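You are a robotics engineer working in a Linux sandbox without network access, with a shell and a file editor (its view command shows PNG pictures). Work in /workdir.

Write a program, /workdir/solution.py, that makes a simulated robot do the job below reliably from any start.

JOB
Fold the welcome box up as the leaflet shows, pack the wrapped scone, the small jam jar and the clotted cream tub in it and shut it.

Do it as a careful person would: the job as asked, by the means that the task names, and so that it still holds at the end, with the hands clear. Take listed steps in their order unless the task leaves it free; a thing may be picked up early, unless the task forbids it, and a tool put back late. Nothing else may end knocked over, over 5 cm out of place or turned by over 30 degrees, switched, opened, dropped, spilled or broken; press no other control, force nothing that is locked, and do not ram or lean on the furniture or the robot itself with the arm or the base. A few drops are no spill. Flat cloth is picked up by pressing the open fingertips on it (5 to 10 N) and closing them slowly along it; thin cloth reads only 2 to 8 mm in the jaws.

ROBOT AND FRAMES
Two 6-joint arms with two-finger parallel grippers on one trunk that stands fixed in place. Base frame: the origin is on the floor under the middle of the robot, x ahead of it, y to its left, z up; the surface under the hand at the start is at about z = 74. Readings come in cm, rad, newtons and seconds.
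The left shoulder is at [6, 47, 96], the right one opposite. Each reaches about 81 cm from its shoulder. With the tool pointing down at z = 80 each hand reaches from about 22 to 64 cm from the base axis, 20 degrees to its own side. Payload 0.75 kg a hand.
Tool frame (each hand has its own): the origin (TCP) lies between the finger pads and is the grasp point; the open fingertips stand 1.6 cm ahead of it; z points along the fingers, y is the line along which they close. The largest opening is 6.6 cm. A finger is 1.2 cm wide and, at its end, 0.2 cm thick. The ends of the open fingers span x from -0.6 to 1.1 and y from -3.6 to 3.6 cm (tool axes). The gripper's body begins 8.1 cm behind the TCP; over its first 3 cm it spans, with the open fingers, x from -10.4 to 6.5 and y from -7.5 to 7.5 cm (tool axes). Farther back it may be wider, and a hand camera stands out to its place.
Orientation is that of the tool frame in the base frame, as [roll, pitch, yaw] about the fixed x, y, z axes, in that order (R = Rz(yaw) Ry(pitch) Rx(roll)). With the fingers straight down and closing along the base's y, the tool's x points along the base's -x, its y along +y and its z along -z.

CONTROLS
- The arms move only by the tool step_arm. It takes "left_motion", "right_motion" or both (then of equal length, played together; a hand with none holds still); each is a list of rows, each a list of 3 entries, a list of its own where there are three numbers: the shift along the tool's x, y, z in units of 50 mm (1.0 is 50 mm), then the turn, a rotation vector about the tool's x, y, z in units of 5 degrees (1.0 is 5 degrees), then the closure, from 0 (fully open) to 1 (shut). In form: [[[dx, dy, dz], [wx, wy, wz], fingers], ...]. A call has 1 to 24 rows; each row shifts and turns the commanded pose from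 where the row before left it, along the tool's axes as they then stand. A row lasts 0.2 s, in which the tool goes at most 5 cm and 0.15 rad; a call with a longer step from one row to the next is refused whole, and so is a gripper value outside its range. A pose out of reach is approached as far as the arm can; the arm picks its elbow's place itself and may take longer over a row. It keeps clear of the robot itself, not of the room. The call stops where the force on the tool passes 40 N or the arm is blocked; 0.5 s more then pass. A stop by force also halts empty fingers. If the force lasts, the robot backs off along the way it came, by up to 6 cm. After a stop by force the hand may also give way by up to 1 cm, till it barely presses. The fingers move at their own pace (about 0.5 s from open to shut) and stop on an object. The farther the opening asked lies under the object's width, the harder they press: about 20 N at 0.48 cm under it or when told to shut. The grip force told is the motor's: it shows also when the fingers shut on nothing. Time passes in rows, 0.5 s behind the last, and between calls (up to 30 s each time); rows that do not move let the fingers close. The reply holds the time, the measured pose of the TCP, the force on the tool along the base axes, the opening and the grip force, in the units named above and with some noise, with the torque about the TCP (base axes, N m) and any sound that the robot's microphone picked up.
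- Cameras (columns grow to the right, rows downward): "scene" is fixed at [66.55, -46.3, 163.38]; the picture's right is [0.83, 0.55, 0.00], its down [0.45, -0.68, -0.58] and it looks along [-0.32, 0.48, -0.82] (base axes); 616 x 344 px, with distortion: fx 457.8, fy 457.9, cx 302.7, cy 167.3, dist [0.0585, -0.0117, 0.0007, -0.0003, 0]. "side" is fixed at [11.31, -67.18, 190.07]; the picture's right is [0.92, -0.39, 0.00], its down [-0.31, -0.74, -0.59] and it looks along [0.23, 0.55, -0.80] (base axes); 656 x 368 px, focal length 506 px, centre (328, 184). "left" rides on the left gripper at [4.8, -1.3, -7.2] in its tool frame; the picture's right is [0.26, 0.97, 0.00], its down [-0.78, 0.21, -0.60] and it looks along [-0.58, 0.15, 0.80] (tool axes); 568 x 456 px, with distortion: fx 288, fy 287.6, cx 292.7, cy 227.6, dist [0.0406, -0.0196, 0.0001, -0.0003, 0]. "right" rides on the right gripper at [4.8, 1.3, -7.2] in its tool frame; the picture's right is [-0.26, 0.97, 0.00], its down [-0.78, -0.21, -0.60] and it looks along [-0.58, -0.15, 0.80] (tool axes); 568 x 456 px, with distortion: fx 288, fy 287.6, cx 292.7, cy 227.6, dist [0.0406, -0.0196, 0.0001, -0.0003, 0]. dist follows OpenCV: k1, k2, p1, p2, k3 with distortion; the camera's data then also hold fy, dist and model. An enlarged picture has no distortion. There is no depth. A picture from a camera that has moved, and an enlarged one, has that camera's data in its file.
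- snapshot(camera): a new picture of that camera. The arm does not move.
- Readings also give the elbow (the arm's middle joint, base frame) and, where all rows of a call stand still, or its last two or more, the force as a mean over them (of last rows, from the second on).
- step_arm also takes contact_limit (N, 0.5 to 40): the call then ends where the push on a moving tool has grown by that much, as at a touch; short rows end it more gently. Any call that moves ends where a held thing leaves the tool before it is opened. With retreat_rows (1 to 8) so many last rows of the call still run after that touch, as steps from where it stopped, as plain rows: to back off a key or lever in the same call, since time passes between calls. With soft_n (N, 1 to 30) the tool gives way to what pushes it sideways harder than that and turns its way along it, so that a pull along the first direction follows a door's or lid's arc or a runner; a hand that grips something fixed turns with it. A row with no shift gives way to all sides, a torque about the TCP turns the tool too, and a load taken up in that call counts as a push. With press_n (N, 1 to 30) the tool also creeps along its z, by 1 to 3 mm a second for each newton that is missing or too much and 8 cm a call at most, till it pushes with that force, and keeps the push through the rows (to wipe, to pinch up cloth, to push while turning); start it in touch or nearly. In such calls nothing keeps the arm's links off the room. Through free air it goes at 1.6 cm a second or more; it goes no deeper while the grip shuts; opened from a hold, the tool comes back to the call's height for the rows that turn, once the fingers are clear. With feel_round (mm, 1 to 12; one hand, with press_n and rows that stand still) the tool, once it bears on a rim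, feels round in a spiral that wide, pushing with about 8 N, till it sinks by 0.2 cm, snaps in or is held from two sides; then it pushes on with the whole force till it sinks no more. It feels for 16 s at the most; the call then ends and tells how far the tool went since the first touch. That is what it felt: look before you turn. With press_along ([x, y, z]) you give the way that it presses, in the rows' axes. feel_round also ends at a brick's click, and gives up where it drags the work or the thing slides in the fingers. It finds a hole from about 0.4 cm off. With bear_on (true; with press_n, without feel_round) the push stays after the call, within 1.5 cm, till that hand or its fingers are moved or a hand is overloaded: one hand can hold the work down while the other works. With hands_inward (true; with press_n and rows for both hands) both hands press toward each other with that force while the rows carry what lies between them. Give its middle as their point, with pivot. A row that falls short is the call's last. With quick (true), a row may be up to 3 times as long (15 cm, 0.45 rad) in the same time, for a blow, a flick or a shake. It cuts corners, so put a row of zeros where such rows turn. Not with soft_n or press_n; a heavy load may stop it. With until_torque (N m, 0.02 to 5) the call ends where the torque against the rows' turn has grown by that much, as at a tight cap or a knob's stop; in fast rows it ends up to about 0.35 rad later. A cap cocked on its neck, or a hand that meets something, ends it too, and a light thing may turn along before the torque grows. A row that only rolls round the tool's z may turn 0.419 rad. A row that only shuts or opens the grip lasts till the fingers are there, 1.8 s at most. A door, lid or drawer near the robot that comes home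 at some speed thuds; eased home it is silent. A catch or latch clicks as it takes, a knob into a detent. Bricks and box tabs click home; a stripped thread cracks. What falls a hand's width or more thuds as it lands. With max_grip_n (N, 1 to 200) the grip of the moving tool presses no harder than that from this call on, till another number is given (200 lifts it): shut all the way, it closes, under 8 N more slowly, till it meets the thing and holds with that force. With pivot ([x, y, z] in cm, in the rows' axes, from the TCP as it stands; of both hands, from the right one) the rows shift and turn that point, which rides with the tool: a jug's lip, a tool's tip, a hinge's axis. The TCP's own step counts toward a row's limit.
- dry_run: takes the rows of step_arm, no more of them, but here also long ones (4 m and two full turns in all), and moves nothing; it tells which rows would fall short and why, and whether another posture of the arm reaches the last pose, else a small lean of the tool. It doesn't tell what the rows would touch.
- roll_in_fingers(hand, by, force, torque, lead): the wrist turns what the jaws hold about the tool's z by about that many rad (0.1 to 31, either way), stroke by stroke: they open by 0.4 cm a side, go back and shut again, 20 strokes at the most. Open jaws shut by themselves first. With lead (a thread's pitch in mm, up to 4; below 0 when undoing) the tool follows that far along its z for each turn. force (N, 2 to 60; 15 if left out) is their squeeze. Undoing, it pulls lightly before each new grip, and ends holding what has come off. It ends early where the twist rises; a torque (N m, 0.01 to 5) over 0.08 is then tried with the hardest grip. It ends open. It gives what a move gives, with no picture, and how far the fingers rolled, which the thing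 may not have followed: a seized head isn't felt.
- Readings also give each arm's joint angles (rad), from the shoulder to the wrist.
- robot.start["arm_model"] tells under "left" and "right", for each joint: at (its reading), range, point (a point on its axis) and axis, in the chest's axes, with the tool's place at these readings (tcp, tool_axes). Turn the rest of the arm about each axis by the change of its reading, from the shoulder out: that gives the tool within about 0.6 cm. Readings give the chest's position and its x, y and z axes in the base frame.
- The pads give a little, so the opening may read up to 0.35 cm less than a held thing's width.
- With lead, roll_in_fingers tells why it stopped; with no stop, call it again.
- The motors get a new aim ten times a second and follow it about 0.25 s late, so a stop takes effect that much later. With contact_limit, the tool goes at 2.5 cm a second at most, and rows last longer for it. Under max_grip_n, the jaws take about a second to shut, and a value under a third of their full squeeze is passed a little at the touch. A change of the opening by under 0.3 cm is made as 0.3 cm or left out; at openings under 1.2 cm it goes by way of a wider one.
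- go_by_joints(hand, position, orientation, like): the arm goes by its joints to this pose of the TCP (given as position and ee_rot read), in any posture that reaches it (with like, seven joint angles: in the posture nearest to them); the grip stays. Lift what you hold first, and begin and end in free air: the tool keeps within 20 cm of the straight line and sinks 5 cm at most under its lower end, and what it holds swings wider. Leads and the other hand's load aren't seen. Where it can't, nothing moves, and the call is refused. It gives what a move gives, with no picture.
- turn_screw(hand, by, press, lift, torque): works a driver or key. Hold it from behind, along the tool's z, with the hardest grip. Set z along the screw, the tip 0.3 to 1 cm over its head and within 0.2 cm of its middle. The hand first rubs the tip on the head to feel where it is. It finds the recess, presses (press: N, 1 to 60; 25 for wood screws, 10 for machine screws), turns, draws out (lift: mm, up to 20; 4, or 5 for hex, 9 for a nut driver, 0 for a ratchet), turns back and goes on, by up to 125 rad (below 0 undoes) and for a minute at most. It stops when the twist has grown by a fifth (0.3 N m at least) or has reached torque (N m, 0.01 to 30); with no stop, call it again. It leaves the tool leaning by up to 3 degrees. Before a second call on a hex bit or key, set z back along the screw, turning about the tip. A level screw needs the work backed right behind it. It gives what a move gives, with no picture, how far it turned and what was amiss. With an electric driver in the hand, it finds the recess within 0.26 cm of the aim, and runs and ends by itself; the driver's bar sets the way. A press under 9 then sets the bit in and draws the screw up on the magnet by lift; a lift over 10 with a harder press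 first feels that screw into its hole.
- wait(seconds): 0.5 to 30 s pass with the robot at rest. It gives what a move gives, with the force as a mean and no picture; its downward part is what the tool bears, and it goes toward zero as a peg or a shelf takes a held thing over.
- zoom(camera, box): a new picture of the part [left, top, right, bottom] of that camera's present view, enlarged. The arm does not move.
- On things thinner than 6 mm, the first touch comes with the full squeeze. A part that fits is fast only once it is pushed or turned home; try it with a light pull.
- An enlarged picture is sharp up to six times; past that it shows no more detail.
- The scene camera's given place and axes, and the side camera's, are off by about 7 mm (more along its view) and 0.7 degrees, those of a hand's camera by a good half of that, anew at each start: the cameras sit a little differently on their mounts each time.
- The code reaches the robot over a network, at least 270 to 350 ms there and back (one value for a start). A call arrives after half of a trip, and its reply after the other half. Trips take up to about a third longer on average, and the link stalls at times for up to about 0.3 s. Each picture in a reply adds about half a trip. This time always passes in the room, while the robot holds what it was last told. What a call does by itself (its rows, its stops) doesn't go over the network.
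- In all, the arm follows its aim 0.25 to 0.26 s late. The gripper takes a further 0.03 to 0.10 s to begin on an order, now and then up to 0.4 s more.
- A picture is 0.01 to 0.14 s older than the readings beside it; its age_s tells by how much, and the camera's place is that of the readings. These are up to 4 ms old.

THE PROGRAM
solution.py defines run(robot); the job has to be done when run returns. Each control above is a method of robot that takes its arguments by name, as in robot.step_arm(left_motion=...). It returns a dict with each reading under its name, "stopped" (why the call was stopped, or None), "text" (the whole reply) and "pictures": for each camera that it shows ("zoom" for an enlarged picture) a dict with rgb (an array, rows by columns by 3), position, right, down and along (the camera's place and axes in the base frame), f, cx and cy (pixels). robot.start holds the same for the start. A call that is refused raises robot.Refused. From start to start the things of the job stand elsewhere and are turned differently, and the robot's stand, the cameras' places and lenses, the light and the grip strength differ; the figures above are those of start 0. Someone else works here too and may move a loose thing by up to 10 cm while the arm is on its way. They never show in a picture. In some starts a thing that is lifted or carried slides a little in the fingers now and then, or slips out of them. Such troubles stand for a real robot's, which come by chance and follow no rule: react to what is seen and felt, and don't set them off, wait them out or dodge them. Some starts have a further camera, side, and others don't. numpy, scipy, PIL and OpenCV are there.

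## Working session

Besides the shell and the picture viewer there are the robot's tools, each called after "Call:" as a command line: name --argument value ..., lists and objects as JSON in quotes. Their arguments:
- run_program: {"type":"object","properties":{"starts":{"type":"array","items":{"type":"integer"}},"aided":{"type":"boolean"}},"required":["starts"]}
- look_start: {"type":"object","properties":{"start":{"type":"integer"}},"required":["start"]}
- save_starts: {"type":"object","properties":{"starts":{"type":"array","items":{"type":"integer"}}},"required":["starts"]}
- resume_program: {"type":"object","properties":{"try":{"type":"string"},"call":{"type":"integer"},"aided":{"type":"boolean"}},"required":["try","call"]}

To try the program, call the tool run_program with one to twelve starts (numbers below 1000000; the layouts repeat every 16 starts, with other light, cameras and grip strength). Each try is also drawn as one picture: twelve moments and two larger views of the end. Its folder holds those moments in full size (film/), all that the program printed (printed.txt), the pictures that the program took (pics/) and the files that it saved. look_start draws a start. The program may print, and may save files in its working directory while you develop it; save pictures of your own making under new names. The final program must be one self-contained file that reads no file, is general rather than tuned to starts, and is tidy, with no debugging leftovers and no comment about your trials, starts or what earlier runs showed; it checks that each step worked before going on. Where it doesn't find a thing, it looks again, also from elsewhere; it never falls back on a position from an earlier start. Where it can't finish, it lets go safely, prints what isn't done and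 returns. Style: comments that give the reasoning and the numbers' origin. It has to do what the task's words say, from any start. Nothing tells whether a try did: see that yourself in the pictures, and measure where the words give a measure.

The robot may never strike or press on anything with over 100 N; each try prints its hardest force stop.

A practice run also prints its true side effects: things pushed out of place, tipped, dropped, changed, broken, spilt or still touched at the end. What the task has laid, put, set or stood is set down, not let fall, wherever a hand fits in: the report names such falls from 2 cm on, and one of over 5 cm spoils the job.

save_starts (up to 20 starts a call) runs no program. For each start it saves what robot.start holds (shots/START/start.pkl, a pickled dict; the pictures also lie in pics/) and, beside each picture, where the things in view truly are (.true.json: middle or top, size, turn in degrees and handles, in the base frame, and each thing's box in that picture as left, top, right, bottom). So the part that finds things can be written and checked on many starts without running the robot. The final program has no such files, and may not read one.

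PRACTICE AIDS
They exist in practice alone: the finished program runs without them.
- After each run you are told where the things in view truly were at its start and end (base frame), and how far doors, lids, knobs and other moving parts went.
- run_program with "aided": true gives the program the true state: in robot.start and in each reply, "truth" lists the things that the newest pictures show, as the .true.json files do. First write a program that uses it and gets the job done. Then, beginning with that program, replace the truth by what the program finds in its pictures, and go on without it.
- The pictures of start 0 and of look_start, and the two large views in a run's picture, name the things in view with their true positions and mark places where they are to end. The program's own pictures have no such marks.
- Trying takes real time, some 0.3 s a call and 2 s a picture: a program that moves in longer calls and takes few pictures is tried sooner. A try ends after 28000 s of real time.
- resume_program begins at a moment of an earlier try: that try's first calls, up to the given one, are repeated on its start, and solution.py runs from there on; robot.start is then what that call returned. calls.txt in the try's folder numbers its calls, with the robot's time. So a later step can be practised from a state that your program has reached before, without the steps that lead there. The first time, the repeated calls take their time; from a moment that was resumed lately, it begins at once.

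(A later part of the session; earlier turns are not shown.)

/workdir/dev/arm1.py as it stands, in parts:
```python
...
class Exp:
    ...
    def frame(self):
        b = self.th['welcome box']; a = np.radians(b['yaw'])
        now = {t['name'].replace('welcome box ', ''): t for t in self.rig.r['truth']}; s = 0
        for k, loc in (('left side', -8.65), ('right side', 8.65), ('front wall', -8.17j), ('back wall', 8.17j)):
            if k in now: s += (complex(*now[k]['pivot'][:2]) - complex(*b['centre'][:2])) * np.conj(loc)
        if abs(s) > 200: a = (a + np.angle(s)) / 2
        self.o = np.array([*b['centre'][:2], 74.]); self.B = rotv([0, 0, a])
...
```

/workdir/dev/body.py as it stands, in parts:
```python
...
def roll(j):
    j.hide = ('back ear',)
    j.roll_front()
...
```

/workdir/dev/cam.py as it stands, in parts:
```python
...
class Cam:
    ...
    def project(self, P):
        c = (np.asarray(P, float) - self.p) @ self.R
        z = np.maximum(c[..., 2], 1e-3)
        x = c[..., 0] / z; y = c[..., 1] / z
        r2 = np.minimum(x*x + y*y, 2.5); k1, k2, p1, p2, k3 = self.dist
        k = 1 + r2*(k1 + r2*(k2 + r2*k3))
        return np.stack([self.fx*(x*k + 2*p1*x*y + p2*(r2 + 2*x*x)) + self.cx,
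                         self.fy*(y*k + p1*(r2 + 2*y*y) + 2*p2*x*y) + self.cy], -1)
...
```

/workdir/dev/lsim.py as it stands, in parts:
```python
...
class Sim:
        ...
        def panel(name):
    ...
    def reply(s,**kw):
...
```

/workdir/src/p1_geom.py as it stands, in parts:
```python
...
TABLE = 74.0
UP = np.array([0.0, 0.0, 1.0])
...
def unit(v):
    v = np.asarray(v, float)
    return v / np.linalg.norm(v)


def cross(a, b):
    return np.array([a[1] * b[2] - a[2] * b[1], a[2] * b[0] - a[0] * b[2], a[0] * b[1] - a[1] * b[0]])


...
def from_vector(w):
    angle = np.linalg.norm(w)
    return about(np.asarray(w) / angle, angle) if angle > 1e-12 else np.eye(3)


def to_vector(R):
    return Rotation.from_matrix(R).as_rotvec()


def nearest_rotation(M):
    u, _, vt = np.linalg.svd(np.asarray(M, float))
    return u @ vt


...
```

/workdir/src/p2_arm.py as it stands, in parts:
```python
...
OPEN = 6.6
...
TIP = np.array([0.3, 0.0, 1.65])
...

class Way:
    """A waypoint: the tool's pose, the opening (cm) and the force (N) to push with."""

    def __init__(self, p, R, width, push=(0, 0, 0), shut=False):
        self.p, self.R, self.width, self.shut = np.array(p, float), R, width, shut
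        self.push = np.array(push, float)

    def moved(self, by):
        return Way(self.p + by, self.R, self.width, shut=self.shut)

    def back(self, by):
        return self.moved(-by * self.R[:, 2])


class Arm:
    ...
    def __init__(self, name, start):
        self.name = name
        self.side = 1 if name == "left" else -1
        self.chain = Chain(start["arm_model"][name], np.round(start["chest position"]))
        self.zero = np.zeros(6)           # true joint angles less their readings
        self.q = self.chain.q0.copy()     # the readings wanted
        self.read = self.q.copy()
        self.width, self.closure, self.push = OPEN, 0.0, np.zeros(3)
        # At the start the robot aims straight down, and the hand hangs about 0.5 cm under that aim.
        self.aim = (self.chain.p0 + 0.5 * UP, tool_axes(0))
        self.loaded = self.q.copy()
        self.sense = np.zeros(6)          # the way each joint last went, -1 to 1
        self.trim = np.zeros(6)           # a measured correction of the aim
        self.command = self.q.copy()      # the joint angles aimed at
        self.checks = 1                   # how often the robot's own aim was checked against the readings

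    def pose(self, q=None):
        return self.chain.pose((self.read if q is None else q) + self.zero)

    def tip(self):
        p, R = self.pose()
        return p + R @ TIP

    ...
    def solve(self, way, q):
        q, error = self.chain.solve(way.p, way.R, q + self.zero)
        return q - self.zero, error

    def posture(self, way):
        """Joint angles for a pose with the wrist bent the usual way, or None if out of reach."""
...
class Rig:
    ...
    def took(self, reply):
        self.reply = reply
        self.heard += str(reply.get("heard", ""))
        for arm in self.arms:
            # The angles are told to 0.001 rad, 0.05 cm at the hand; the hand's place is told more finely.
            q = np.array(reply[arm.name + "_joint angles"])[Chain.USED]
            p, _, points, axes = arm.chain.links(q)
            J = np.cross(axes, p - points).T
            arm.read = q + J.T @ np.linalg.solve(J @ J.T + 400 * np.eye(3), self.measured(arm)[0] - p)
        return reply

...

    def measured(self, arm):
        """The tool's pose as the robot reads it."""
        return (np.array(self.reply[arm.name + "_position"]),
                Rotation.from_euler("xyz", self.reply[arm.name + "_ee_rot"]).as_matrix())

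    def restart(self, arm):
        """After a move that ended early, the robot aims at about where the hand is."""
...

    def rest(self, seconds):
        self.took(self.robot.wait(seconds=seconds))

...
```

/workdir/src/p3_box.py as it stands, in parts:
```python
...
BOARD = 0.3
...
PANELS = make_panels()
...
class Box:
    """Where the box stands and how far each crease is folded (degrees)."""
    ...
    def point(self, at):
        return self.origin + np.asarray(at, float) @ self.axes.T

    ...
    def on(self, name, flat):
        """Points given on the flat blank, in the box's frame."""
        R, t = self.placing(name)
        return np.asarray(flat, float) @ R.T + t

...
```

```bash
cd /workdir
cp -r src /workdir/dev/src_070; cat dev/mont.py dev/cam.py dev/an_calib.py dev/an_calib2.py; python3 dev/mont.py 4 400 1 $(for i in $(seq 0 15); do ls shots/$i/pics/*scene.png; done)
```

```text
import sys,os,cv2,numpy as np
def mont(ims,cols=2,w=560,gamma=1.0,out='/tmp/a.png'):
    if os.path.exists(out): os.remove(out)
    ims=[cv2.imread(i) if isinstance(i,str) else np.ascontiguousarray(i[...,::-1]) for i in ims]
    ims=[cv2.resize(i,(w,int(i.shape[0]*w/i.shape[1])),interpolation=cv2.INTER_AREA if i.shape[1]>w else cv2.INTER_CUBIC) for i in ims]
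    rows=[ims[i:i+cols] for i in range(0,len(ims),cols)]
    M=np.zeros((sum(max(i.shape[0] for i in r) for r in rows),w*cols,3),np.uint8); y=0
    for r in rows:
        for k,i in enumerate(r): M[y:y+i.shape[0],k*w:(k+1)*w]=i
        y+=max(i.shape[0] for i in r)
    cv2.imwrite(out,(255*(M/255.)**gamma).astype(np.uint8))
if __name__=='__main__':
    if os.path.exists('/tmp/a.png'): os.remove('/tmp/a.png')
    mont(sys.argv[4:],int(sys.argv[1]),int(sys.argv[2]),float(sys.argv[3]))
import cv2
class Cam:
    def __init__(self, pic):
        self.rgb = pic.get('rgb')
        self.p = np.array(pic['position'], float)
        u, _, vt = np.linalg.svd(np.array([pic['right'], pic['down'], pic['along']], float).T)
        self.R = u @ vt
        self.fx = pic['f']; self.fy = pic.get('fy', pic['f']); self.cx = pic['cx']; self.cy = pic['cy']
        self.dist = np.array(pic.get('dist', np.zeros(5)), float)
    def project(self, P):
        c = (np.asarray(P, float) - self.p) @ self.R
        z = np.maximum(c[..., 2], 1e-3)
        x = c[..., 0] / z; y = c[..., 1] / z
        r2 = np.minimum(x*x + y*y, 2.5); k1, k2, p1, p2, k3 = self.dist
        k = 1 + r2*(k1 + r2*(k2 + r2*k3))
        return np.stack([self.fx*(x*k + 2*p1*x*y + p2*(r2 + 2*x*x)) + self.cx,
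                         self.fy*(y*k + p1*(r2 + 2*y*y) + 2*p2*x*y) + self.cy], -1)
    def rays(self, uv):
        K = np.array([[self.fx, 0, self.cx], [0, self.fy, self.cy], [0, 0, 1.]])
        xy = cv2.undistortPoints(np.asarray(uv, float).reshape(-1, 1, 2), K, self.dist).reshape(-1, 2)
        return np.c_[xy, np.ones(len(xy))] @ self.R.T
    def on_plane(self, uv, z):
        d = self.rays(uv)
        return self.p + d * ((z - self.p[2]) / d[:, 2])[:, None]
import pickle,sys,numpy as np
exec(open('dev/kin.py').read()); exec(open('dev/cam.py').read())
from scipy.optimize import least_squares
np.set_printoptions(precision=2,suppress=True,linewidth=170)
HALF=[(2.8,-19.12),(3.05,-19.42),(6.15,-19.42),(6.42,-19.12),(7.95,-19.12),(8.27,-13.5),(8.68,-13.5),(8.68,-8.85),(8.55,-8.2),(8.6,-7.85),(8.9,-7.85),(8.9,-13.73),(12.55,-13.73),(13.58,-11.7),(13.58,-7.82),(13.78,-7.82),(13.78,7.82),(13.6,7.82),(13.6,11.72),(12.58,13.73),(8.9,13.73),(8.9,7.82),(8.6,7.82),(8.55,8.17),(8.55,13.4),(8.18,13.42),(8.2,14.0),(8.95,14.2),(9.86,14.77),(10.79,15.78),(11.69,17.17),(12.55,18.9),(12.57,26.25),(8.22,27.95),(8.17,28.62),(7.66,28.68),(6.5,33.1)]
OUT=np.array(HALF+[(-u,v) for u,v in HALF[::-1]])
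def samples(step=0.4):
    P=[];N=[]
    for a,b in zip(OUT,np.roll(OUT,-1,0)):
        L=np.linalg.norm(b-a)
        if L<1.0 or (8.4<abs(a[0])<9 and 8.4<abs(b[0])<9): continue
        t=(b-a)/L
        for s in np.arange(0.25,L-0.2,step): P.append(a+t*s); N.append([t[1],-t[0]])
    return np.array(P),np.array(N)
SP,SN=samples()
def box_pose(truth):
    loc={'welcome box':(0,0),'welcome box back wall':(0,10.82),'welcome box front wall':(0,-10.83),'welcome box inner wall':(0,-16.76),'welcome box left back ear':(-11.3,10.76),'welcome box left front ear':(-11.3,-10.76),'welcome box right back ear':(11.3,10.76),'welcome box right front ear':(11.3,-10.76),'welcome box left side':(-11.32,0),'welcome box right side':(11.32,0),'welcome box lid':(0,21.14),'welcome box wall top':(0,-13.81)}
    A=np.array([loc[t['name']] for t in truth if t['name'] in loc]); B=np.array([t['centre'][:2] for t in truth if t['name'] in loc])
    a=A-A.mean(0); b=B-B.mean(0); yaw=np.arctan2((a[:,0]*b[:,1]-a[:,1]*b[:,0]).sum(),(a*b).sum())
    R=np.array([[np.cos(yaw),-np.sin(yaw)],[np.sin(yaw),np.cos(yaw)]]); return B.mean(0)-R@A.mean(0),R
def fit(pic,o,R2):
    c=Cam(pic); p0,R0=c.p.copy(),c.R.copy()
    W=SP@R2.T+o; Nw=SN@R2.T
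    facing=((c.p[:2]-W)*Nw).sum(1)>0
    P=np.c_[W,np.where(facing,74.27,74.27)]; Q=np.c_[W+0.05*Nw,P[:,2]]
    g=cv2.GaussianBlur(c.rgb.astype(np.float32)[...,1],(0,0),0.7); H,Wd=g.shape
    x=np.zeros(6)
    def setx(x): c.p=p0+x[:3]; c.R=rotv(x[3:])@R0
    for it,rng in enumerate((45,35,25,12,6,4,3)):
        setx(x); uv=c.project(P); n=c.project(Q)-uv
        t=c.project(P+0.05*np.c_[-Nw[:,1],Nw[:,0],0*Nw[:,0]])-uv; nn=np.c_[t[:,1],-t[:,0]]; nn/=np.linalg.norm(nn,axis=1)[:,None]+1e-9; n=nn*np.sign((nn*n).sum(1))[:,None]
        s=np.arange(-rng-3,rng+3.01,0.5); pts=(uv[:,None]+s[None,:,None]*n[:,None]).astype(np.float32)
        prof=cv2.remap(g,pts[...,0],pts[...,1],cv2.INTER_LINEAR,borderValue=-1000)
        d=prof[:,4:-8]-prof[:,8:-4]; ok=(prof[:,:-12]>120)&(prof[:,12:]>33)&(prof[:,12:]<0.7*prof[:,:-12])
        d=np.where(ok,d,0); k=d.argmax(1); good=(d.max(1)>25)&(k>0)&(k<d.shape[1]-1)
        i=np.arange(len(k)); kk=np.clip(k,1,d.shape[1]-2); a,b,cc=d[i,kk-1],d[i,kk],d[i,kk+1]
        off=s[6:-6][kk]+0.5*np.clip(0.5*(a-cc)/np.minimum(a-2*b+cc,-1e-3),-.5,.5)
        tg=uv+off[:,None]*n
        def res(x):
            setx(x); return np.r_[((c.project(P[good])-tg[good])*n[good]).sum(1),x[:3]/0.7,x[3:]/0.07]
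        r=least_squares(res,x,loss='cauchy',f_scale=max(rng/6,0.5)); x=r.x
    e=res(x)[:-6]; return x,c,good.sum(),np.mean(np.abs(e)<1),np.median(np.abs(e)),(P[good],e)
if __name__=='__main__':
  for run in sys.argv[1:]:
    D=pickle.load(open(f'runs/{run}/out.pkl','rb')); o,R2=box_pose(D['truth']); res=[]
    for k,d in enumerate(D['out']):
        x,c,n,fr,md,_=fit(d['pic'],o,R2); h=d['name']; c0=Cam(d['pic'])
        p=np.array(d['r'][h+'_position']); R=rpy(d['r'][h+'_ee_rot'])
        tcp=c.p+rotv(x[3:])@(p-c0.p)
        if k%2==0: print(h[0],n,'%.2f %.2f'%(fr,md),'dTCP',tcp-p,'rot base',np.degrees(x[3:]),'rot tool',np.degrees(R.T@x[3:]),'dTCP tool',R.T@(tcp-p))
        res.append(dict(name=h,q=np.array(d['r'][h+'_joint angles'])[J6],qc=d['qc'],p=p,R=R,cp=c.p,cR=c.R,cp0=c0.p,cR0=c0.R,n=n,fr=fr))
    pickle.dump((res,D['model']),open(f'runs/{run}/fit.pkl','wb'))
import pickle,sys,numpy as np
exec(open('dev/kin.py').read()); exec(open('dev/cam.py').read())
from scipy.optimize import least_squares
np.set_printoptions(precision=2,suppress=True,linewidth=170)
def grav(ch,q):
    p,R,pts,axs=ch.fk(q,True)
    # masses: upper arm, forearm, wrist+gripper
    coms=[(1,0.8,(pts[1]+pts[2])/2),(2,0.4,(pts[2]+pts[3])/2),(3,0.4,(pts[3]+pts[4])/2),(5,1.0,p+R@np.array([-1.0,0,-11]))]
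    t=np.zeros(6)
    for k,m,c in coms:
        for j in range(k+1): t[j]+=np.cross(c-pts[j],[0,0,-9.81*m])@axs[j]/100
    return t
if __name__=='__main__':
  for run in sys.argv[1:]:
    res,model=pickle.load(open(f'runs/{run}/fit.pkl','rb'))
    for h in ('left','right'):
        ch=Chain(model[h],np.array([0,0,96.])); D=[d for d in res if d['name']==h and d['fr']>0.89 and d['n']>80]
        for d in D:
            d['g']=grav(ch,d['q']); p,R=ch.fk(d['q']); d['mp']=R.T@(d['cp0']-p); d['mR']=R.T@d['cR0']; d['s']=np.tanh((d['qc']-d['q'])/0.002)
        for mode in range(4):
            def f(x,raw=False):
                out=[]
                for d in D:
                    q=d['q']+x[:6]+(mode>=1)*x[12:18]*d['g']+(mode>=2)*x[18:24]*np.tanh(d['g']/0.05)+(mode>=3)*x[24:30]*d['s']
                    p,R=ch.fk(q); cp=p+R@(d['mp']+x[6:9]); cR=R@rotv(x[9:12])@d['mR']
                    tip=np.array([0,0,1.6]); ct=rotv(x[9:12]).T@(tip-d['mp']-x[6:9]); 
                    e=(d['cp']+d['cR']@d['mR'].T@ct)-(p+R@tip)
                    out.append(np.r_[e/0.05,logr(d['cR']@cR.T)/0.003])
                if raw: return np.array(out)
                return np.r_[np.ravel(out),x[:6]/0.03,x[6:9]/0.25,x[9:12]/0.005,x[12:18]/0.02,x[18:]/0.01]
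            r=least_squares(f,np.zeros(30),loss='soft_l1'); x=r.x; e=f(x,True)
            print(run,h,mode,len(D),'rms pos',np.sqrt((e[:,:3]**2).mean(0))*0.05,'rot',np.degrees(np.sqrt((e[:,3:]**2).mean(0))*0.003))
            if mode in(0,3): print('    off',np.degrees(x[:6]),'mount',x[6:9],np.degrees(x[9:12]),'\n    comp',np.degrees(x[12:18]),'bl',np.degrees(x[18:24]),'dir',np.degrees(x[24:]))
```

View /tmp/a.png

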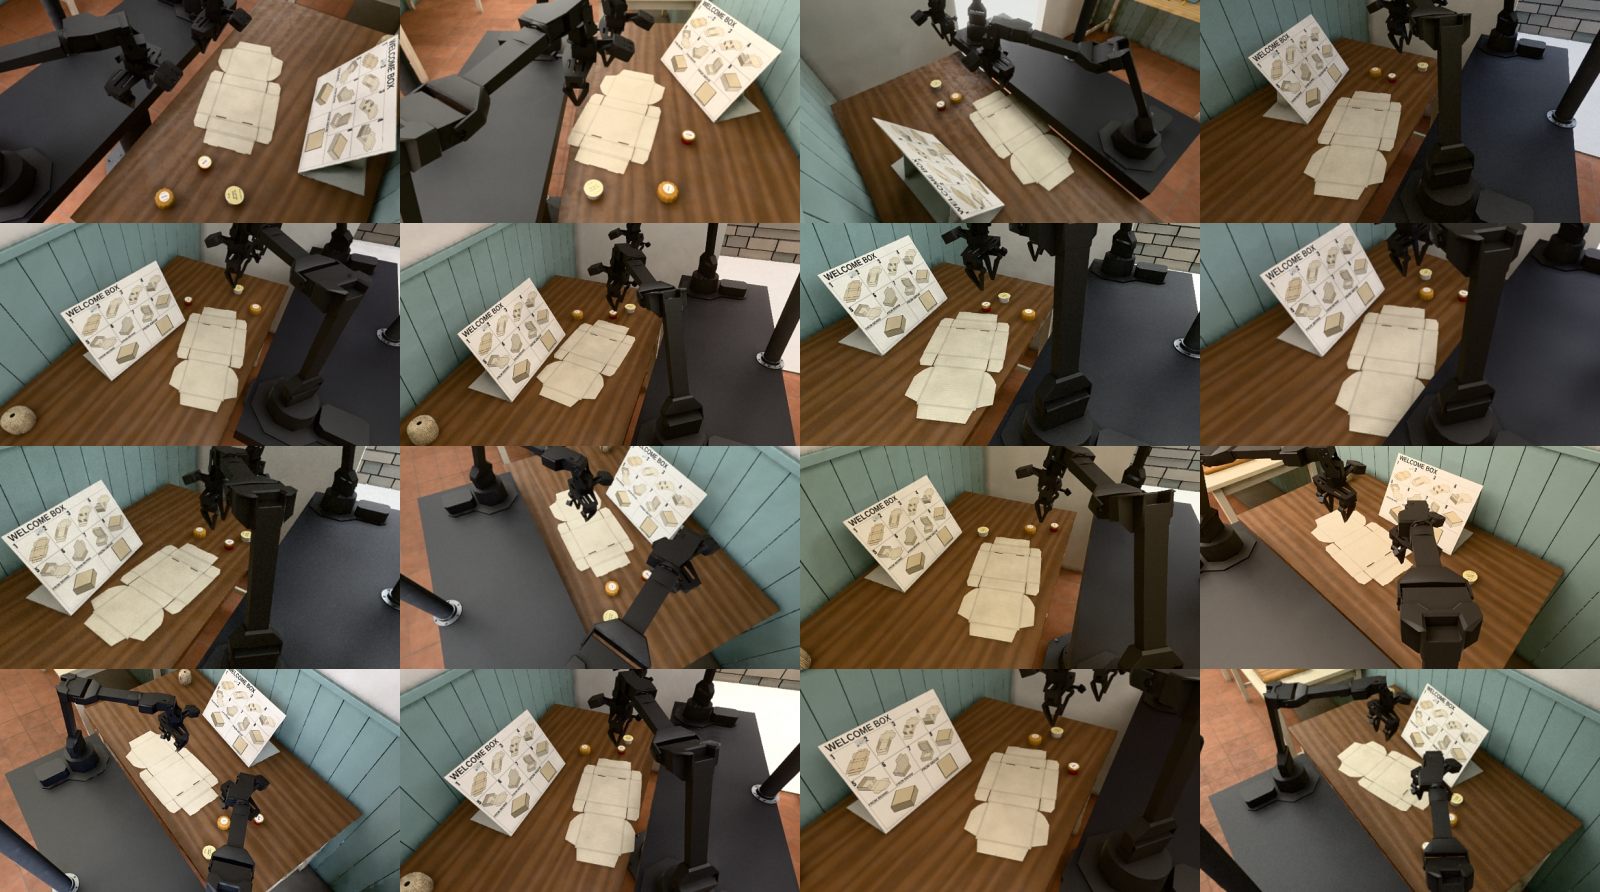

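```bash
cd /workdir; cat > /tmp/s1.py <<'E'
import pickle,json,glob,numpy as np,cv2
exec(open('dev/cam.py').read())
np.set_printoptions(precision=2,suppress=True,linewidth=200)
for s in range(16):
    st=pickle.load(open(f'shots/{s}/start.pkl','rb'))
    T=json.load(open(glob.glob(f'shots/{s}/pics/*scene*.true.json')[0])); T=T if isinstance(T,list) else T['things']
    b=[t for t in T if t['name']=='welcome box'][0]; a=np.radians(b['yaw']); R=np.array([[np.cos(a),-np.sin(a)],[np.sin(a),np.cos(a)]])
    out='%2d'%s
    for k in ('scene','left','right'):
        c=Cam(st['pictures'][k]); g=np.mgrid[-22:22:.5,-26:40:.5].reshape(2,-1).T
        P=np.c_[g@R.T+b['centre'][:2],np.full(len(g),74.1)]; uv=c.project(P); ok=(uv>2).all(1)&(uv<np.array(c.rgb.shape[1::-1])-3).all(1)&(P[:,0]>26)&(P[:,0]<52)
        px=c.rgb[uv[:,1].clip(0,c.rgb.shape[0]-1).astype(int),uv[:,0].clip(0,c.rgb.shape[1]-1).astype(int)].astype(float)
        ins=ok&(abs(g[:,0])<6)&(g[:,1]>-16)&(g[:,1]<28)&(px[:,2]>70); o=ok&(abs(g[:,0])>17)&(px[:,0]>1.3*px[:,2])
        f=lambda m:'%3d %3d %3d'%tuple(np.median(px[m],0)) if m.sum()>5 else '   -       '
        out+=' | %s / %s'%(f(ins),f(o))
    print(out, [t['name'] for t in T if not any(w in t['name'] for w in('welcome','scone','jar','tub'))])
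print(st['pictures']['left'].keys())
E
python3 /tmp/s1.py; python3 dev/mont.py 4 400 1 $(for i in 0 3 8 11; do ls shots/$i/pics/*left.png shots/$i/pics/*right.png; done)
```

```text
 0 | 218 204 179 / 111  85  65 | 201 197 176 /  30  24  16 | 197 183 159 / 114  84  62 []
 1 | 251 229 194 / 124  88  57 | 226 218 184 /  40  33  17 | 214 208 182 /  90  62  28 []
 2 | 206 196 169 / 100  73  50 | 207 190 162 /  76  46  22 |    -        / 135  93  58 []
 3 | 172 159 135 /  75  47  20 | 193 188 164 /  92  66  40 | 212 192 163 / 117  82  56 []
 4 | 203 191 166 / 100  68  37 | 195 178 152 / 100  68  41 | 236 223 195 / 119  92  69 []
 5 | 205 186 156 /  97  64  34 | 210 189 158 / 108  77  53 | 255 247 210 /    -        []
 6 | 208 199 171 /  95  65  30 | 209 200 173 / 100  71  43 | 213 202 175 / 104  75  49 []
 7 | 207 191 167 /  99  65  34 | 200 185 161 /  98  66  37 | 255 245 212 / 142 103  76 ['leaflet']
 8 | 205 196 169 / 101  70  38 | 198 183 153 / 105  75  47 | 237 228 198 /    -        []
 9 | 233 222 196 /    -        | 253 230 197 /    -        | 242 227 201 /    -        []
10 | 207 185 146 /  99  63  29 | 205 187 155 / 108  78  48 | 235 210 173 / 128  90  59 []
11 | 248 219 179 / 149 103  65 | 205 179 142 / 117  82  53 | 213 192 153 /    -        []
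12 | 242 231 207 /    -        | 203 193 173 /    -        | 255 242 224 /    -        []
13 | 206 190 164 / 107  70  38 | 179 167 143 /  39  29  17 | 228 208 178 /    -        []
14 | 194 173 142 /  88  54  20 | 177 161 134 /  90  60  30 | 244 223 188 / 135  96  63 []
15 | 236 222 187 / 115  84  55 | 184 167 139 /    -        | 255 248 211 / 150 116  88 []
dict_keys(['position', 'right', 'down', 'along', 'f', 'cx', 'cy', 'fy', 'dist', 'model', 'age_s', 'rgb'])
```

View /tmp/a.png

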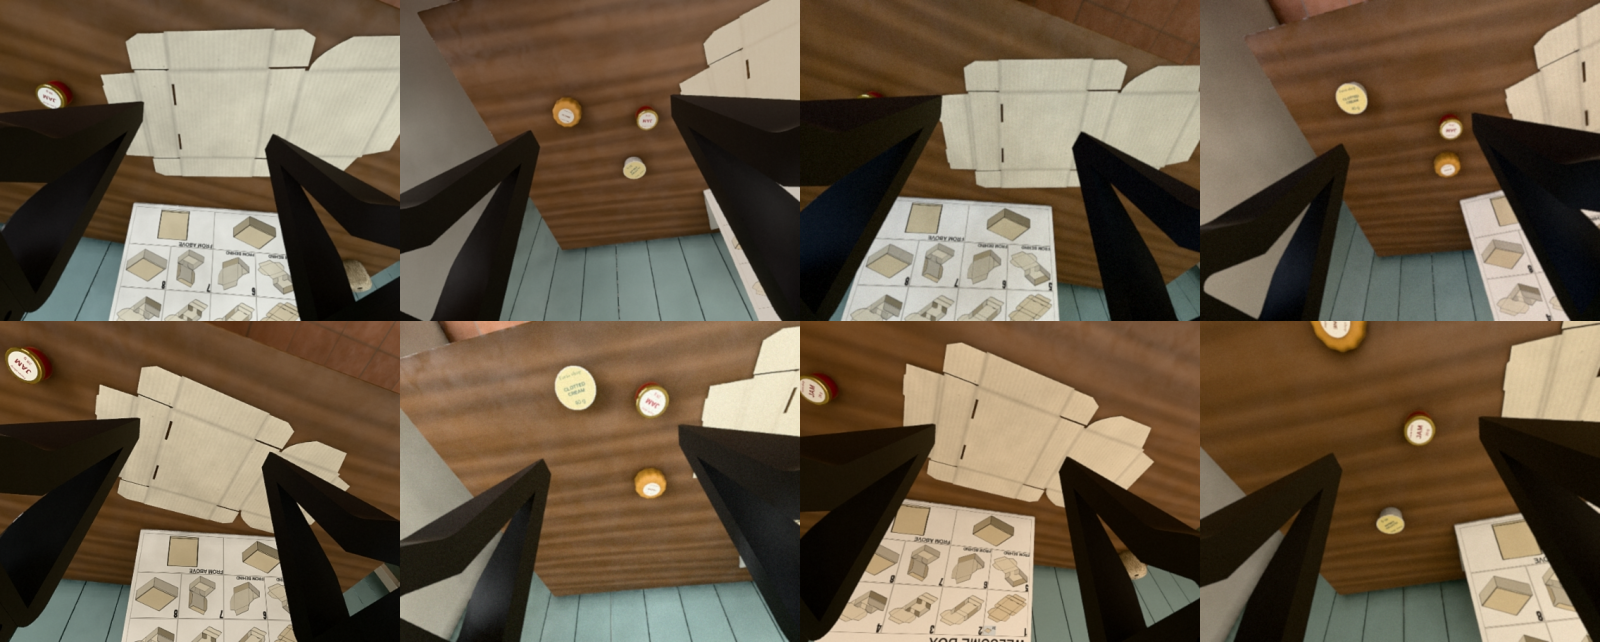

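```bash
cd /workdir; cat > src/p4_eyes.py <<'E'


# ---------------------------------------------------------------- pictures

class Picture:
    """A camera's picture, with the camera's place p and its axes R (right, down, along)."""

    def __init__(self, data, pose=None):
        self.p, self.R = pose or given_pose(data)
        self.focal = np.array([data["f"], data.get("fy", data["f"])], float)
        self.centre = np.array([data["cx"], data["cy"]], float)
        self.dist = np.array(data.get("dist", np.zeros(5)), float)
        self.rgb = cv2.GaussianBlur(np.asarray(data["rgb"], np.float32), (0, 0), 0.6)
        self.kind = card_or_wood(self.rgb)

    def project(self, points):
        local = (np.asarray(points, float) - self.p) @ self.R
        x, y = np.moveaxis(local[..., :2] / np.maximum(local[..., 2:], 0.1), -1, 0)
        r2, (k1, k2, p1, p2, k3) = np.minimum(x * x + y * y, 2.5), self.dist
        k = 1 + r2 * (k1 + r2 * (k2 + r2 * k3))
        return np.stack([x * k + 2 * p1 * x * y + p2 * (r2 + 2 * x * x),
                         y * k + p1 * (r2 + 2 * y * y) + 2 * p2 * x * y], -1) * self.focal + self.centre

    def rays(self, pixels):
        plain = ((np.asarray(pixels, float) - self.centre) / self.focal).reshape(-1, 1, 2)
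        plain = cv2.undistortPoints(plain, np.eye(3), self.dist).reshape(-1, 2)
        return np.c_[plain, np.ones(len(plain))] @ self.R.T

    def at_height(self, points, height=0.0):
        """Where the lines of sight through these points meet a level so far above the table."""
        rays = np.asarray(points, float) - self.p
        return self.p + rays * (TABLE + height - self.p[2]) / np.minimum(rays[..., 2:], -0.1)

    def holds(self, pixels, margin=2):
        return np.all((pixels > margin) & (pixels < np.array(self.rgb.shape[1::-1]) - 1 - margin), -1)


def given_pose(data):
    return np.array(data["position"], float), nearest_rotation(np.array([data["right"], data["down"], data["along"]]).T)


def sample(image, pixels):
    """The image at a table of pixel positions; zero outside it."""
    pixels = np.clip(pixels, -10, 2000).astype(np.float32)
    return cv2.remap(image, pixels[..., 0], pixels[..., 1], cv2.INTER_LINEAR)


def card_or_wood(rgb):
    """+1 for card, -1 for the table's wood and 0 for what is neither, such as the dark robot.
    Card reflects about 0.9 times as much green as red and the wood about 0.7 times, in light and shade."""
    red, green, blue = np.moveaxis(rgb + 1, -1, 0)
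    ratio = green / red
    card = np.clip((ratio - 0.80) / 0.04, 0, 1) * np.clip((green - 60) / 30, 0, 1) * (blue < green) * (ratio < 1.04)
    wood = np.clip((0.82 - ratio) / 0.04, 0, 1) * np.clip((red - 35) / 15, 0, 1)
    return (card - wood).astype(np.float32)


# A map of the table: base x by base y, in cells of 0.4 cm.
CELL = 0.4
MAP = np.moveaxis(np.mgrid[5:85:CELL, -60:80:CELL, TABLE:TABLE + 1][..., 0], 0, -1)


def cells(points):
    """Column and row on the map."""
    return ((np.asarray(points)[..., :2] - MAP[0, 0, :2]) / CELL)[..., ::-1]


# ---------------------------------------------------------------- seeing the box

def edge_samples():
    """Points every 0.5 cm along the panels' outlines: panel, place on the blank, way out of the panel."""
    rows = []
    for index, (_, outline, _, _) in enumerate(PANELS.values()):
        corners = np.array(outline)
        for a, b in zip(corners, np.roll(corners, -1, 0)):
            length, out = np.linalg.norm(b - a), unit([b[1] - a[1], a[0] - b[0]])
            out *= np.sign(out @ (a - corners.mean(0)))
            rows += [(index, *(a + (b - a) * s / length), BOARD / 2, *out, 0) for s in np.arange(0.35, length - 0.3, 0.5)]
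    rows = np.array(rows)
    return rows[:, 0].astype(int), rows[:, 1:4], rows[:, 4:]


EDGE_PANEL, EDGE_AT, EDGE_OUT = edge_samples()


def placings(box):
    """All panels' rotations and shifts from the flat blank to the base frame."""
    R, t = map(np.array, zip(*map(box.placing, PANELS)))
    return box.axes @ R, box.point(t)


def panel_seen(placed, eye, rays):
    """The index of the panel that each ray meets first, or -1."""
    seen, depth = np.full(len(rays), -1), np.full(len(rays), np.inf)
    for index, (R, t, (_, outline, _, _)) in enumerate(zip(*placed, PANELS.values())):
        start, way, corners = (eye - t) @ R, rays @ R, np.array(outline)
        reach = (BOARD / 2 - start[2]) / np.where(np.abs(way[:, 2]) < 1e-6, 1e-6, way[:, 2])
        hit = (start[:2] + reach[:, None] * way[:, :2])[:, None] - corners
        sides = np.roll(corners, -1, 0) - corners
        turns = sides[:, 0] * hit[..., 1] - sides[:, 1] * hit[..., 0]
        first = (np.all(turns > 0, 1) | np.all(turns < 0, 1)) & (reach > 0) & (reach < depth)
        seen[first], depth[first] = index, reach[first]
    return seen


def search_box(picture, box, reach, turn):
    """Slides and turns the box's silhouette over the map, by so many cm and degrees at most.
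    Gives the best place and the share of the silhouette and its surroundings that bears it out."""
    seen = sample(picture.kind, picture.project(MAP))
    best, margin = (-1, box), int(reach / CELL) + 1
    for yaw in box.yaw + np.arange(-turn, turn + 0.1, 2.0):
        turned = Box(*box.origin[:2], yaw, box.folds)
        shape = np.zeros(MAP.shape[:2], np.uint8)
        for name, (_, outline, _, _) in PANELS.items():
            corners = picture.at_height(turned.point(turned.on(name, np.c_[outline, np.full(len(outline), BOARD)])))
            cv2.fillConvexPoly(shape, np.round(np.clip(cells(corners), -999, 999) * 16).astype(np.int32), 1, shift=4)
        # Only a band of 2 cm on either side of the outline tells where the box is.
        band = np.ones((11, 11), np.uint8)
        pattern = 2.0 * shape - cv2.erode(shape, band) - cv2.dilate(shape, band)
        x, y, w, h = cv2.boundingRect((pattern != 0).astype(np.uint8))
        around = np.pad(seen, margin)[y:y + h + 2 * margin, x:x + w + 2 * margin]
        scores = cv2.matchTemplate(around, pattern[y:y + h, x:x + w].astype(np.float32), cv2.TM_CCORR)
        _, score, _, at = cv2.minMaxLoc(scores / np.abs(pattern).sum())
        if score > best[0]:
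            best = score, Box(*(box.origin[:2] + (np.array(at[::-1]) - margin) * CELL), yaw, box.folds)
    return best[::-1]


def silhouette(picture, box):
    """The points of the box's outline that stand against the table in this picture: their
    panels, places and pixels, and the way out of the box in the picture."""
    placed = placings(box)
    R = placed[0][EDGE_PANEL]
    at = np.einsum("nij,nj->ni", R, EDGE_AT) + placed[1][EDGE_PANEL]
    out, face = np.einsum("nij,nj->ni", R, EDGE_OUT), R[:, :, 2]
    pixels = picture.project(at)
    along = picture.project(at + 0.05 * np.cross(face, out)) - pixels
    normal = along[:, ::-1] * (1, -1) / (np.linalg.norm(along, axis=1, keepdims=True) + 1e-9)
    normal *= np.sign(np.sum(normal * (picture.project(at + 0.05 * out) - pixels), 1, keepdims=True))
    keep = picture.holds(pixels, 8)
    for offset, expected in ((-2, EDGE_PANEL), (2, -1), (8, -1)):
        keep &= panel_seen(placed, picture.p, picture.rays(np.clip(pixels + offset * normal, 0, 700))) == expected
    # The board's cut edge is dim; what shows is the rim of the face that looks at the camera.
    at = at + face * BOARD / 2 * np.sign(np.sum(face * (picture.p - at), 1, keepdims=True))
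    return EDGE_PANEL[keep], at[keep], picture.project(at[keep]), normal[keep]


def edge_offsets(picture, pixels, normal, reach):
    """How many pixels along each normal card gives way to wood, or NaN."""
    steps = np.arange(-reach - 4, reach + 4.1, 0.5)
    line = pixels[:, None] + steps[:, None] * normal[:, None]
    green, kind = sample(picture.rgb, line)[..., 1], sample(picture.kind, line)
    drop = (green[:, 6:-10] - green[:, 10:-6]) * (kind[:, :-16] > 0.3) * (kind[:, 16:] < -0.3)
    rows, k = np.arange(len(line)), np.clip(drop.argmax(1), 1, drop.shape[1] - 2)
    before, peak, after = (green[rows, k + 6 + d] - green[rows, k + 10 + d] for d in (-1, 0, 1))
    fine = np.clip(0.5 * (before - after) / np.minimum(before - 2 * peak + after, -1e-3), -1, 1)
    return np.where(drop[rows, k] > 12, steps[k + 8] + 0.5 * fine, np.nan)


def pixel_rates(picture, at, normal):
    """How fast points move along their normals in the picture as they move along the base axes."""
    pixels = picture.project(at)
    return np.stack([np.sum((picture.project(at + 0.01 * axis) - pixels) * normal, 1) / 0.01 for axis in np.eye(3)], 1)


def locate_camera(picture, box):
    """Moves the picture's camera until the flat box fits. Gives the covariance of its shift and
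    turn, or None if too little of the outline was found."""
    prior, moved = np.array([1.5] * 3 + [0.06] * 3 + [0.5]), np.zeros(7)
    for reach in (20, 12, 7, 4, 3, 3):
        _, at, pixels, normal = silhouette(picture, box)
        if len(at) < 40:
            return None
        # The last unknown is how far blur and glare seem to widen the card, in pixels.
        error = edge_offsets(picture, pixels, normal, reach) - moved[6]
        found = ~np.isnan(error)
        rates = pixel_rates(picture, at, normal)
        J = np.c_[-rates, np.cross(rates, at - picture.p), np.ones(len(at))][found]
        step, information = robust_step(J, error[found], max(0.5, reach / 5), prior, moved)
        moved += step
        picture.p, picture.R = picture.p + step[:3], from_vector(step[3:6]) @ picture.R
    close = np.abs(error[found]) < 1
    return np.linalg.inv(information)[:6, :6] if close.sum() >= 40 and close.mean() > 0.8 else None


def robust_step(J, error, scale, prior, moved):
    """A least-squares step that discounts errors beyond the scale, and its information matrix."""
    step = np.zeros(len(prior))
    for _ in range(6):
        weights = 1 / (scale ** 2 + (error - J @ step) ** 2)
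        information = J.T @ (weights[:, None] * J) + np.diag(prior ** -2.0)
        step = np.linalg.solve(information, J.T @ (weights * error) - moved / prior ** 2)
    return step, information


def calibrate(views, box):
    """Fits the joints' offsets, the hand cameras' mounts and the flat box's place to views
    (arm, joint readings, camera pose seen from the box, covariance). Gives the box and each
    view's misfit in standard deviations."""
    arms = list(dict.fromkeys(view[0] for view in views))
    # The readings are some degrees off, the mounts some millimetres and tenths of a degree.
    prior = np.r_[[5.0, 5.0, 5.0], np.tile([0.02, 0.02, 0.02, 0.04, 0.04, 0.06] + [0.25] * 3 + [0.005] * 3, len(arms))]
    # From one pose to the next, the arm's play adds about 0.03 cm and 0.1 degrees.
    play = np.diag([0.03] * 3 + [0.0017] * 3) ** 2
    whiten = [np.linalg.inv(np.linalg.cholesky(view[3] + play)) for view in views]

    def misfits(x):
        placed = Box(*(np.r_[box.origin[:2], box.yaw] + x[:3]), box.folds)
        for arm, values in zip(arms, x[3:].reshape(-1, 12)):
            arm.zero, arm.mount_error = values[:6], values[6:]
        errors = []
        for (arm, q, (p, R), _), white in zip(views, whiten):
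            at, axes = arm.camera(q)
            errors.append(white @ np.r_[placed.point(p) - at, to_vector(placed.axes @ R @ axes.T)])
        return placed, np.array(errors)

    x = least_squares(lambda x: np.r_[misfits(x)[1].ravel(), x / prior], np.zeros(len(prior)), x_scale=prior).x
    placed, errors = misfits(x)
    return placed, np.sqrt(np.mean(errors ** 2, 1))


# The corners of the open fingers' bases, their rail, the wrist and both cameras, in the tool frame.
HULL = np.array([(x, y, z) for xs, half, zs in (((-0.2, 0.8), 3.5, (1.65,)), ((-2.5, 3.1), 7.5, (-7.5, -10)), ((-4, 4), 4, (-22,)),
                                               ((-11.5, -7), 2.3, (-9, -14)), ((6.3,), 2.3, (-6.5, -9)))
                 for x in xs for y in (-half, half) for z in zs])
# The hands keep between the robot's platform and the leaflet's stand.
NEAR_X, FAR_X = 19.0, 52.0


def viewpoint(arm, axes, points, clear):
    """Where the open hand, turned like this and so many cm over the table, sees these points best."""
    hull = HULL @ axes.T
    places = np.mgrid[24:48:2.0, -36:40:2.0, 0:15:3.0].reshape(3, -1).T + UP * (TABLE + clear - hull[:, 2].min())
    places = places[(places[:, 0] + hull[:, 0].min() > NEAR_X) & (places[:, 0] + hull[:, 0].max() < FAR_X)
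                    & (np.linalg.norm(places - 20 * axes[:, 2] - arm.chain.points[1], axis=1) < 57)]
    eye, camera = arm.mount
    sight = (points - places[:, None]) @ axes - eye
    local, passing = sight @ camera, eye + sight * (TIP[2] - eye[2]) / np.maximum(sight[..., 2:], 0.1)
    seen = ((np.abs(local[..., 0]) < 0.85 * local[..., 2]) & (np.abs(local[..., 1]) < 0.65 * local[..., 2])
            & ((passing[..., 0] > 1.8) | (np.abs(passing[..., 1]) < 2.6)))
    worth = np.sum(seen / np.sqrt(np.linalg.norm(sight, axis=2)), 1)
    for k in np.argsort(-worth)[:5]:
        way = Way(places[k], axes, OPEN)
        if seen[k].mean() > 0.2 and arm.posture(way) is not None:
            return way
    return None
E
python3 - <<'E'
s=open('src/p2_arm.py').read()
s=s.replace("""        self.checks = 1 ""","""        p, R = told_pose(start, name)
        eye, camera = given_pose(start["pictures"][name])
        self.mount, self.mount_error = ((eye - p) @ R, R.T @ camera), np.zeros(6)
        self.checks = 1 """)
s=s.replace("""    def tip(self):""","""    def camera(self, q=None):
        p, R = self.pose(q)
        return p + R @ (self.mount[0] + self.mount_error[:3]), R @ from_vector(self.mount_error[3:]) @ self.mount[1]

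    def tip(self):""")
s=s.replace('''    def measured(self, arm):
        """The tool's pose as the robot reads it."""
        return (np.array(self.reply[arm.name + "_position"]),
                Rotation.from_euler("xyz", self.reply[arm.name + "_ee_rot"]).as_matrix())

''','')
s=s.replace("self.measured(arm)","told_pose(self.reply, arm.name)")
s=s.replace('''class Way:''','''def told_pose(reply, name):
    """A tool's pose as the robot reads it."""
    return np.array(reply[name + "_position"]), Rotation.from_euler("xyz", reply[name + "_ee_rot"]).as_matrix()


class Way:''')
s=s.replace('''    def rest(self, seconds):''','''    def picture(self, camera):
        """A new picture from an arm's camera, or from the one of that name."""
        name = getattr(camera, "name", camera)
        data = self.took(self.robot.snapshot(camera=name))["pictures"][name]
        return Picture(data, None if camera is name else camera.camera())

    def rest(self, seconds):''')
open('src/p2_arm.py','w').write(s)
E
cat > /tmp/s2.py <<'E'
import pickle,json,glob,time
exec(''.join(open(f).read() for f in sorted(glob.glob('src/p[1-4]*.py'))))
np.set_printoptions(precision=2,suppress=True,linewidth=200)
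for s in range(16):
    st=pickle.load(open(f'shots/{s}/start.pkl','rb'))
    T=json.load(open(glob.glob(f'shots/{s}/pics/*scene*.true.json')[0])); T=T if isinstance(T,list) else T['things']
    b=[t for t in T if t['name']=='welcome box'][0]; tr=np.r_[b['centre'][:2],b['yaw']]
    t=time.time(); pic=Picture(st['pictures']['scene']); box,sc=search_box(pic,Box(38,15,0),22,44); out='%2d %.2f %s %.1fs'%(s,sc,np.r_[box.origin[:2],box.yaw]-tr,time.time()-t)
    for k in ('scene','left','right'):
        pic=Picture(st['pictures'][k]); b2,sc=search_box(pic,box,4,8); p0,R0=pic.p,pic.R; C=locate_camera(pic,b2)
        out+=' | %.2f %s'%(sc,'-' if C is None else '%s sd%.2f'%(np.degrees(to_vector(pic.R@R0.T)).round(1),np.sqrt(C[2,2])))
    print(out)
E
python3 /tmp/s2.py
```

```text
 0 0.87 [ 0.6 -0.6  0. ] 0.3s | 0.87 [ 0.4  0.7 -0.8] sd0.33 | 0.61 [-2.7 -1.1 -2.1] sd0.04 | 0.15 -
 1 0.83 [ 0.  -0.3  0. ] 0.2s | 0.83 [ 0.2  0.5 -0.7] sd0.27 | 0.53 [-1.4  2.  -0.9] sd0.04 | 0.24 [ 0.9 -0.4 -0.5] sd0.69
 2 0.65 [ 0.5 -1.   1. ] 0.2s | 0.65 [ 0.2 -0.2  0.8] sd0.31 | 0.41 [ 1.3 -1.  -0.1] sd0.12 | 0.08 -
 3 0.91 [1.2 0.2 1. ] 0.1s | 0.90 [-0.6  0.7  0.6] sd0.25 | 0.51 [-0.6  3.6  1.2] sd0.06 | 0.15 -
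 4 0.92 [ 0.1 -0.7  0. ] 0.1s | 0.92 [ 0.1 -0.1 -0.3] sd0.34 | 0.64 [ 0.2  0.2 -0.3] sd0.04 | 0.12 -
 5 0.83 [-0.8 -2.   0. ] 0.1s | 0.83 [ 0.5 -0.1  0.5] sd0.39 | 0.59 [ 1.5 -1.4  0.9] sd0.03 | 0.23 [ 0.9  2.  -1.7] sd0.30
 6 0.91 [-0.2  1.4  1. ] 0.1s | 0.91 [-0.8  0.3  0.2] sd0.20 | 0.68 [-2.4  3.   0.7] sd0.03 | 0.13 -
 7 0.76 [-0.5  1.6  0. ] 0.1s | 0.77 [-0.7 -0.2 -0.3] sd0.23 | 0.44 [-0.9  0.3  0.1] sd0.13 | 0.14 [ 0.2  0.7 -0.7] sd0.63
 8 0.83 [ 1.3 -1.   0. ] 0.1s | 0.83 [ 0.2  0.8 -0.2] sd0.21 | 0.68 [1.5 1.3 1.4] sd0.05 | 0.15 -
 9 0.73 [ 0.1  0.4 -1. ] 0.1s | 0.73 [-0.   0.3 -0.9] sd0.46 | 0.45 [-0.9 -0.6 -1.4] sd0.03 | 0.11 -
10 0.91 [ 0.8 -0.2  0. ] 0.1s | 0.92 [ 0.2  0.3 -0.3] sd0.25 | 0.49 [ 4.5 -5.2  0. ] sd0.03 | 0.23 [ 1.1  0.3 -0.1] sd0.25
11 0.62 [-2.2 -2.4  1. ] 0.1s | 0.62 [ 0.9 -0.6  1.2] sd0.43 | 0.60 [ 2.4 -1.9 -0.5] sd0.05 | 0.11 -
12 0.77 [-0.6  1.4  0. ] 0.1s | 0.77 [ 0.1  0.4 -0.4] sd0.60 | 0.48 [-0.3 -0.2 -0.3] sd0.04 | 0.12 -
13 0.88 [-0.1  0.6  0. ] 0.1s | 0.88 [-0.3  0.1 -0.3] sd0.34 | 0.45 [ 1.  -0.6  1.3] sd0.12 | 0.19 [ 0.5 -0.3  1.8] sd0.65
14 0.89 [ 0.6 -0.3  1. ] 0.1s | 0.89 [ 0.1 -0.   0.8] sd0.25 | 0.75 [0.4 0.6 0.2] sd0.03 | 0.26 [-0.7  3.3  1.4] sd0.57
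15 0.71 [ 0.6 -2.2  1. ] 0.2s | 0.71 [ 1.1  0.6 -0.4] sd0.58 | 0.72 [ 1.   2.6 -0.4] sd0.04 | 0.14 -
```

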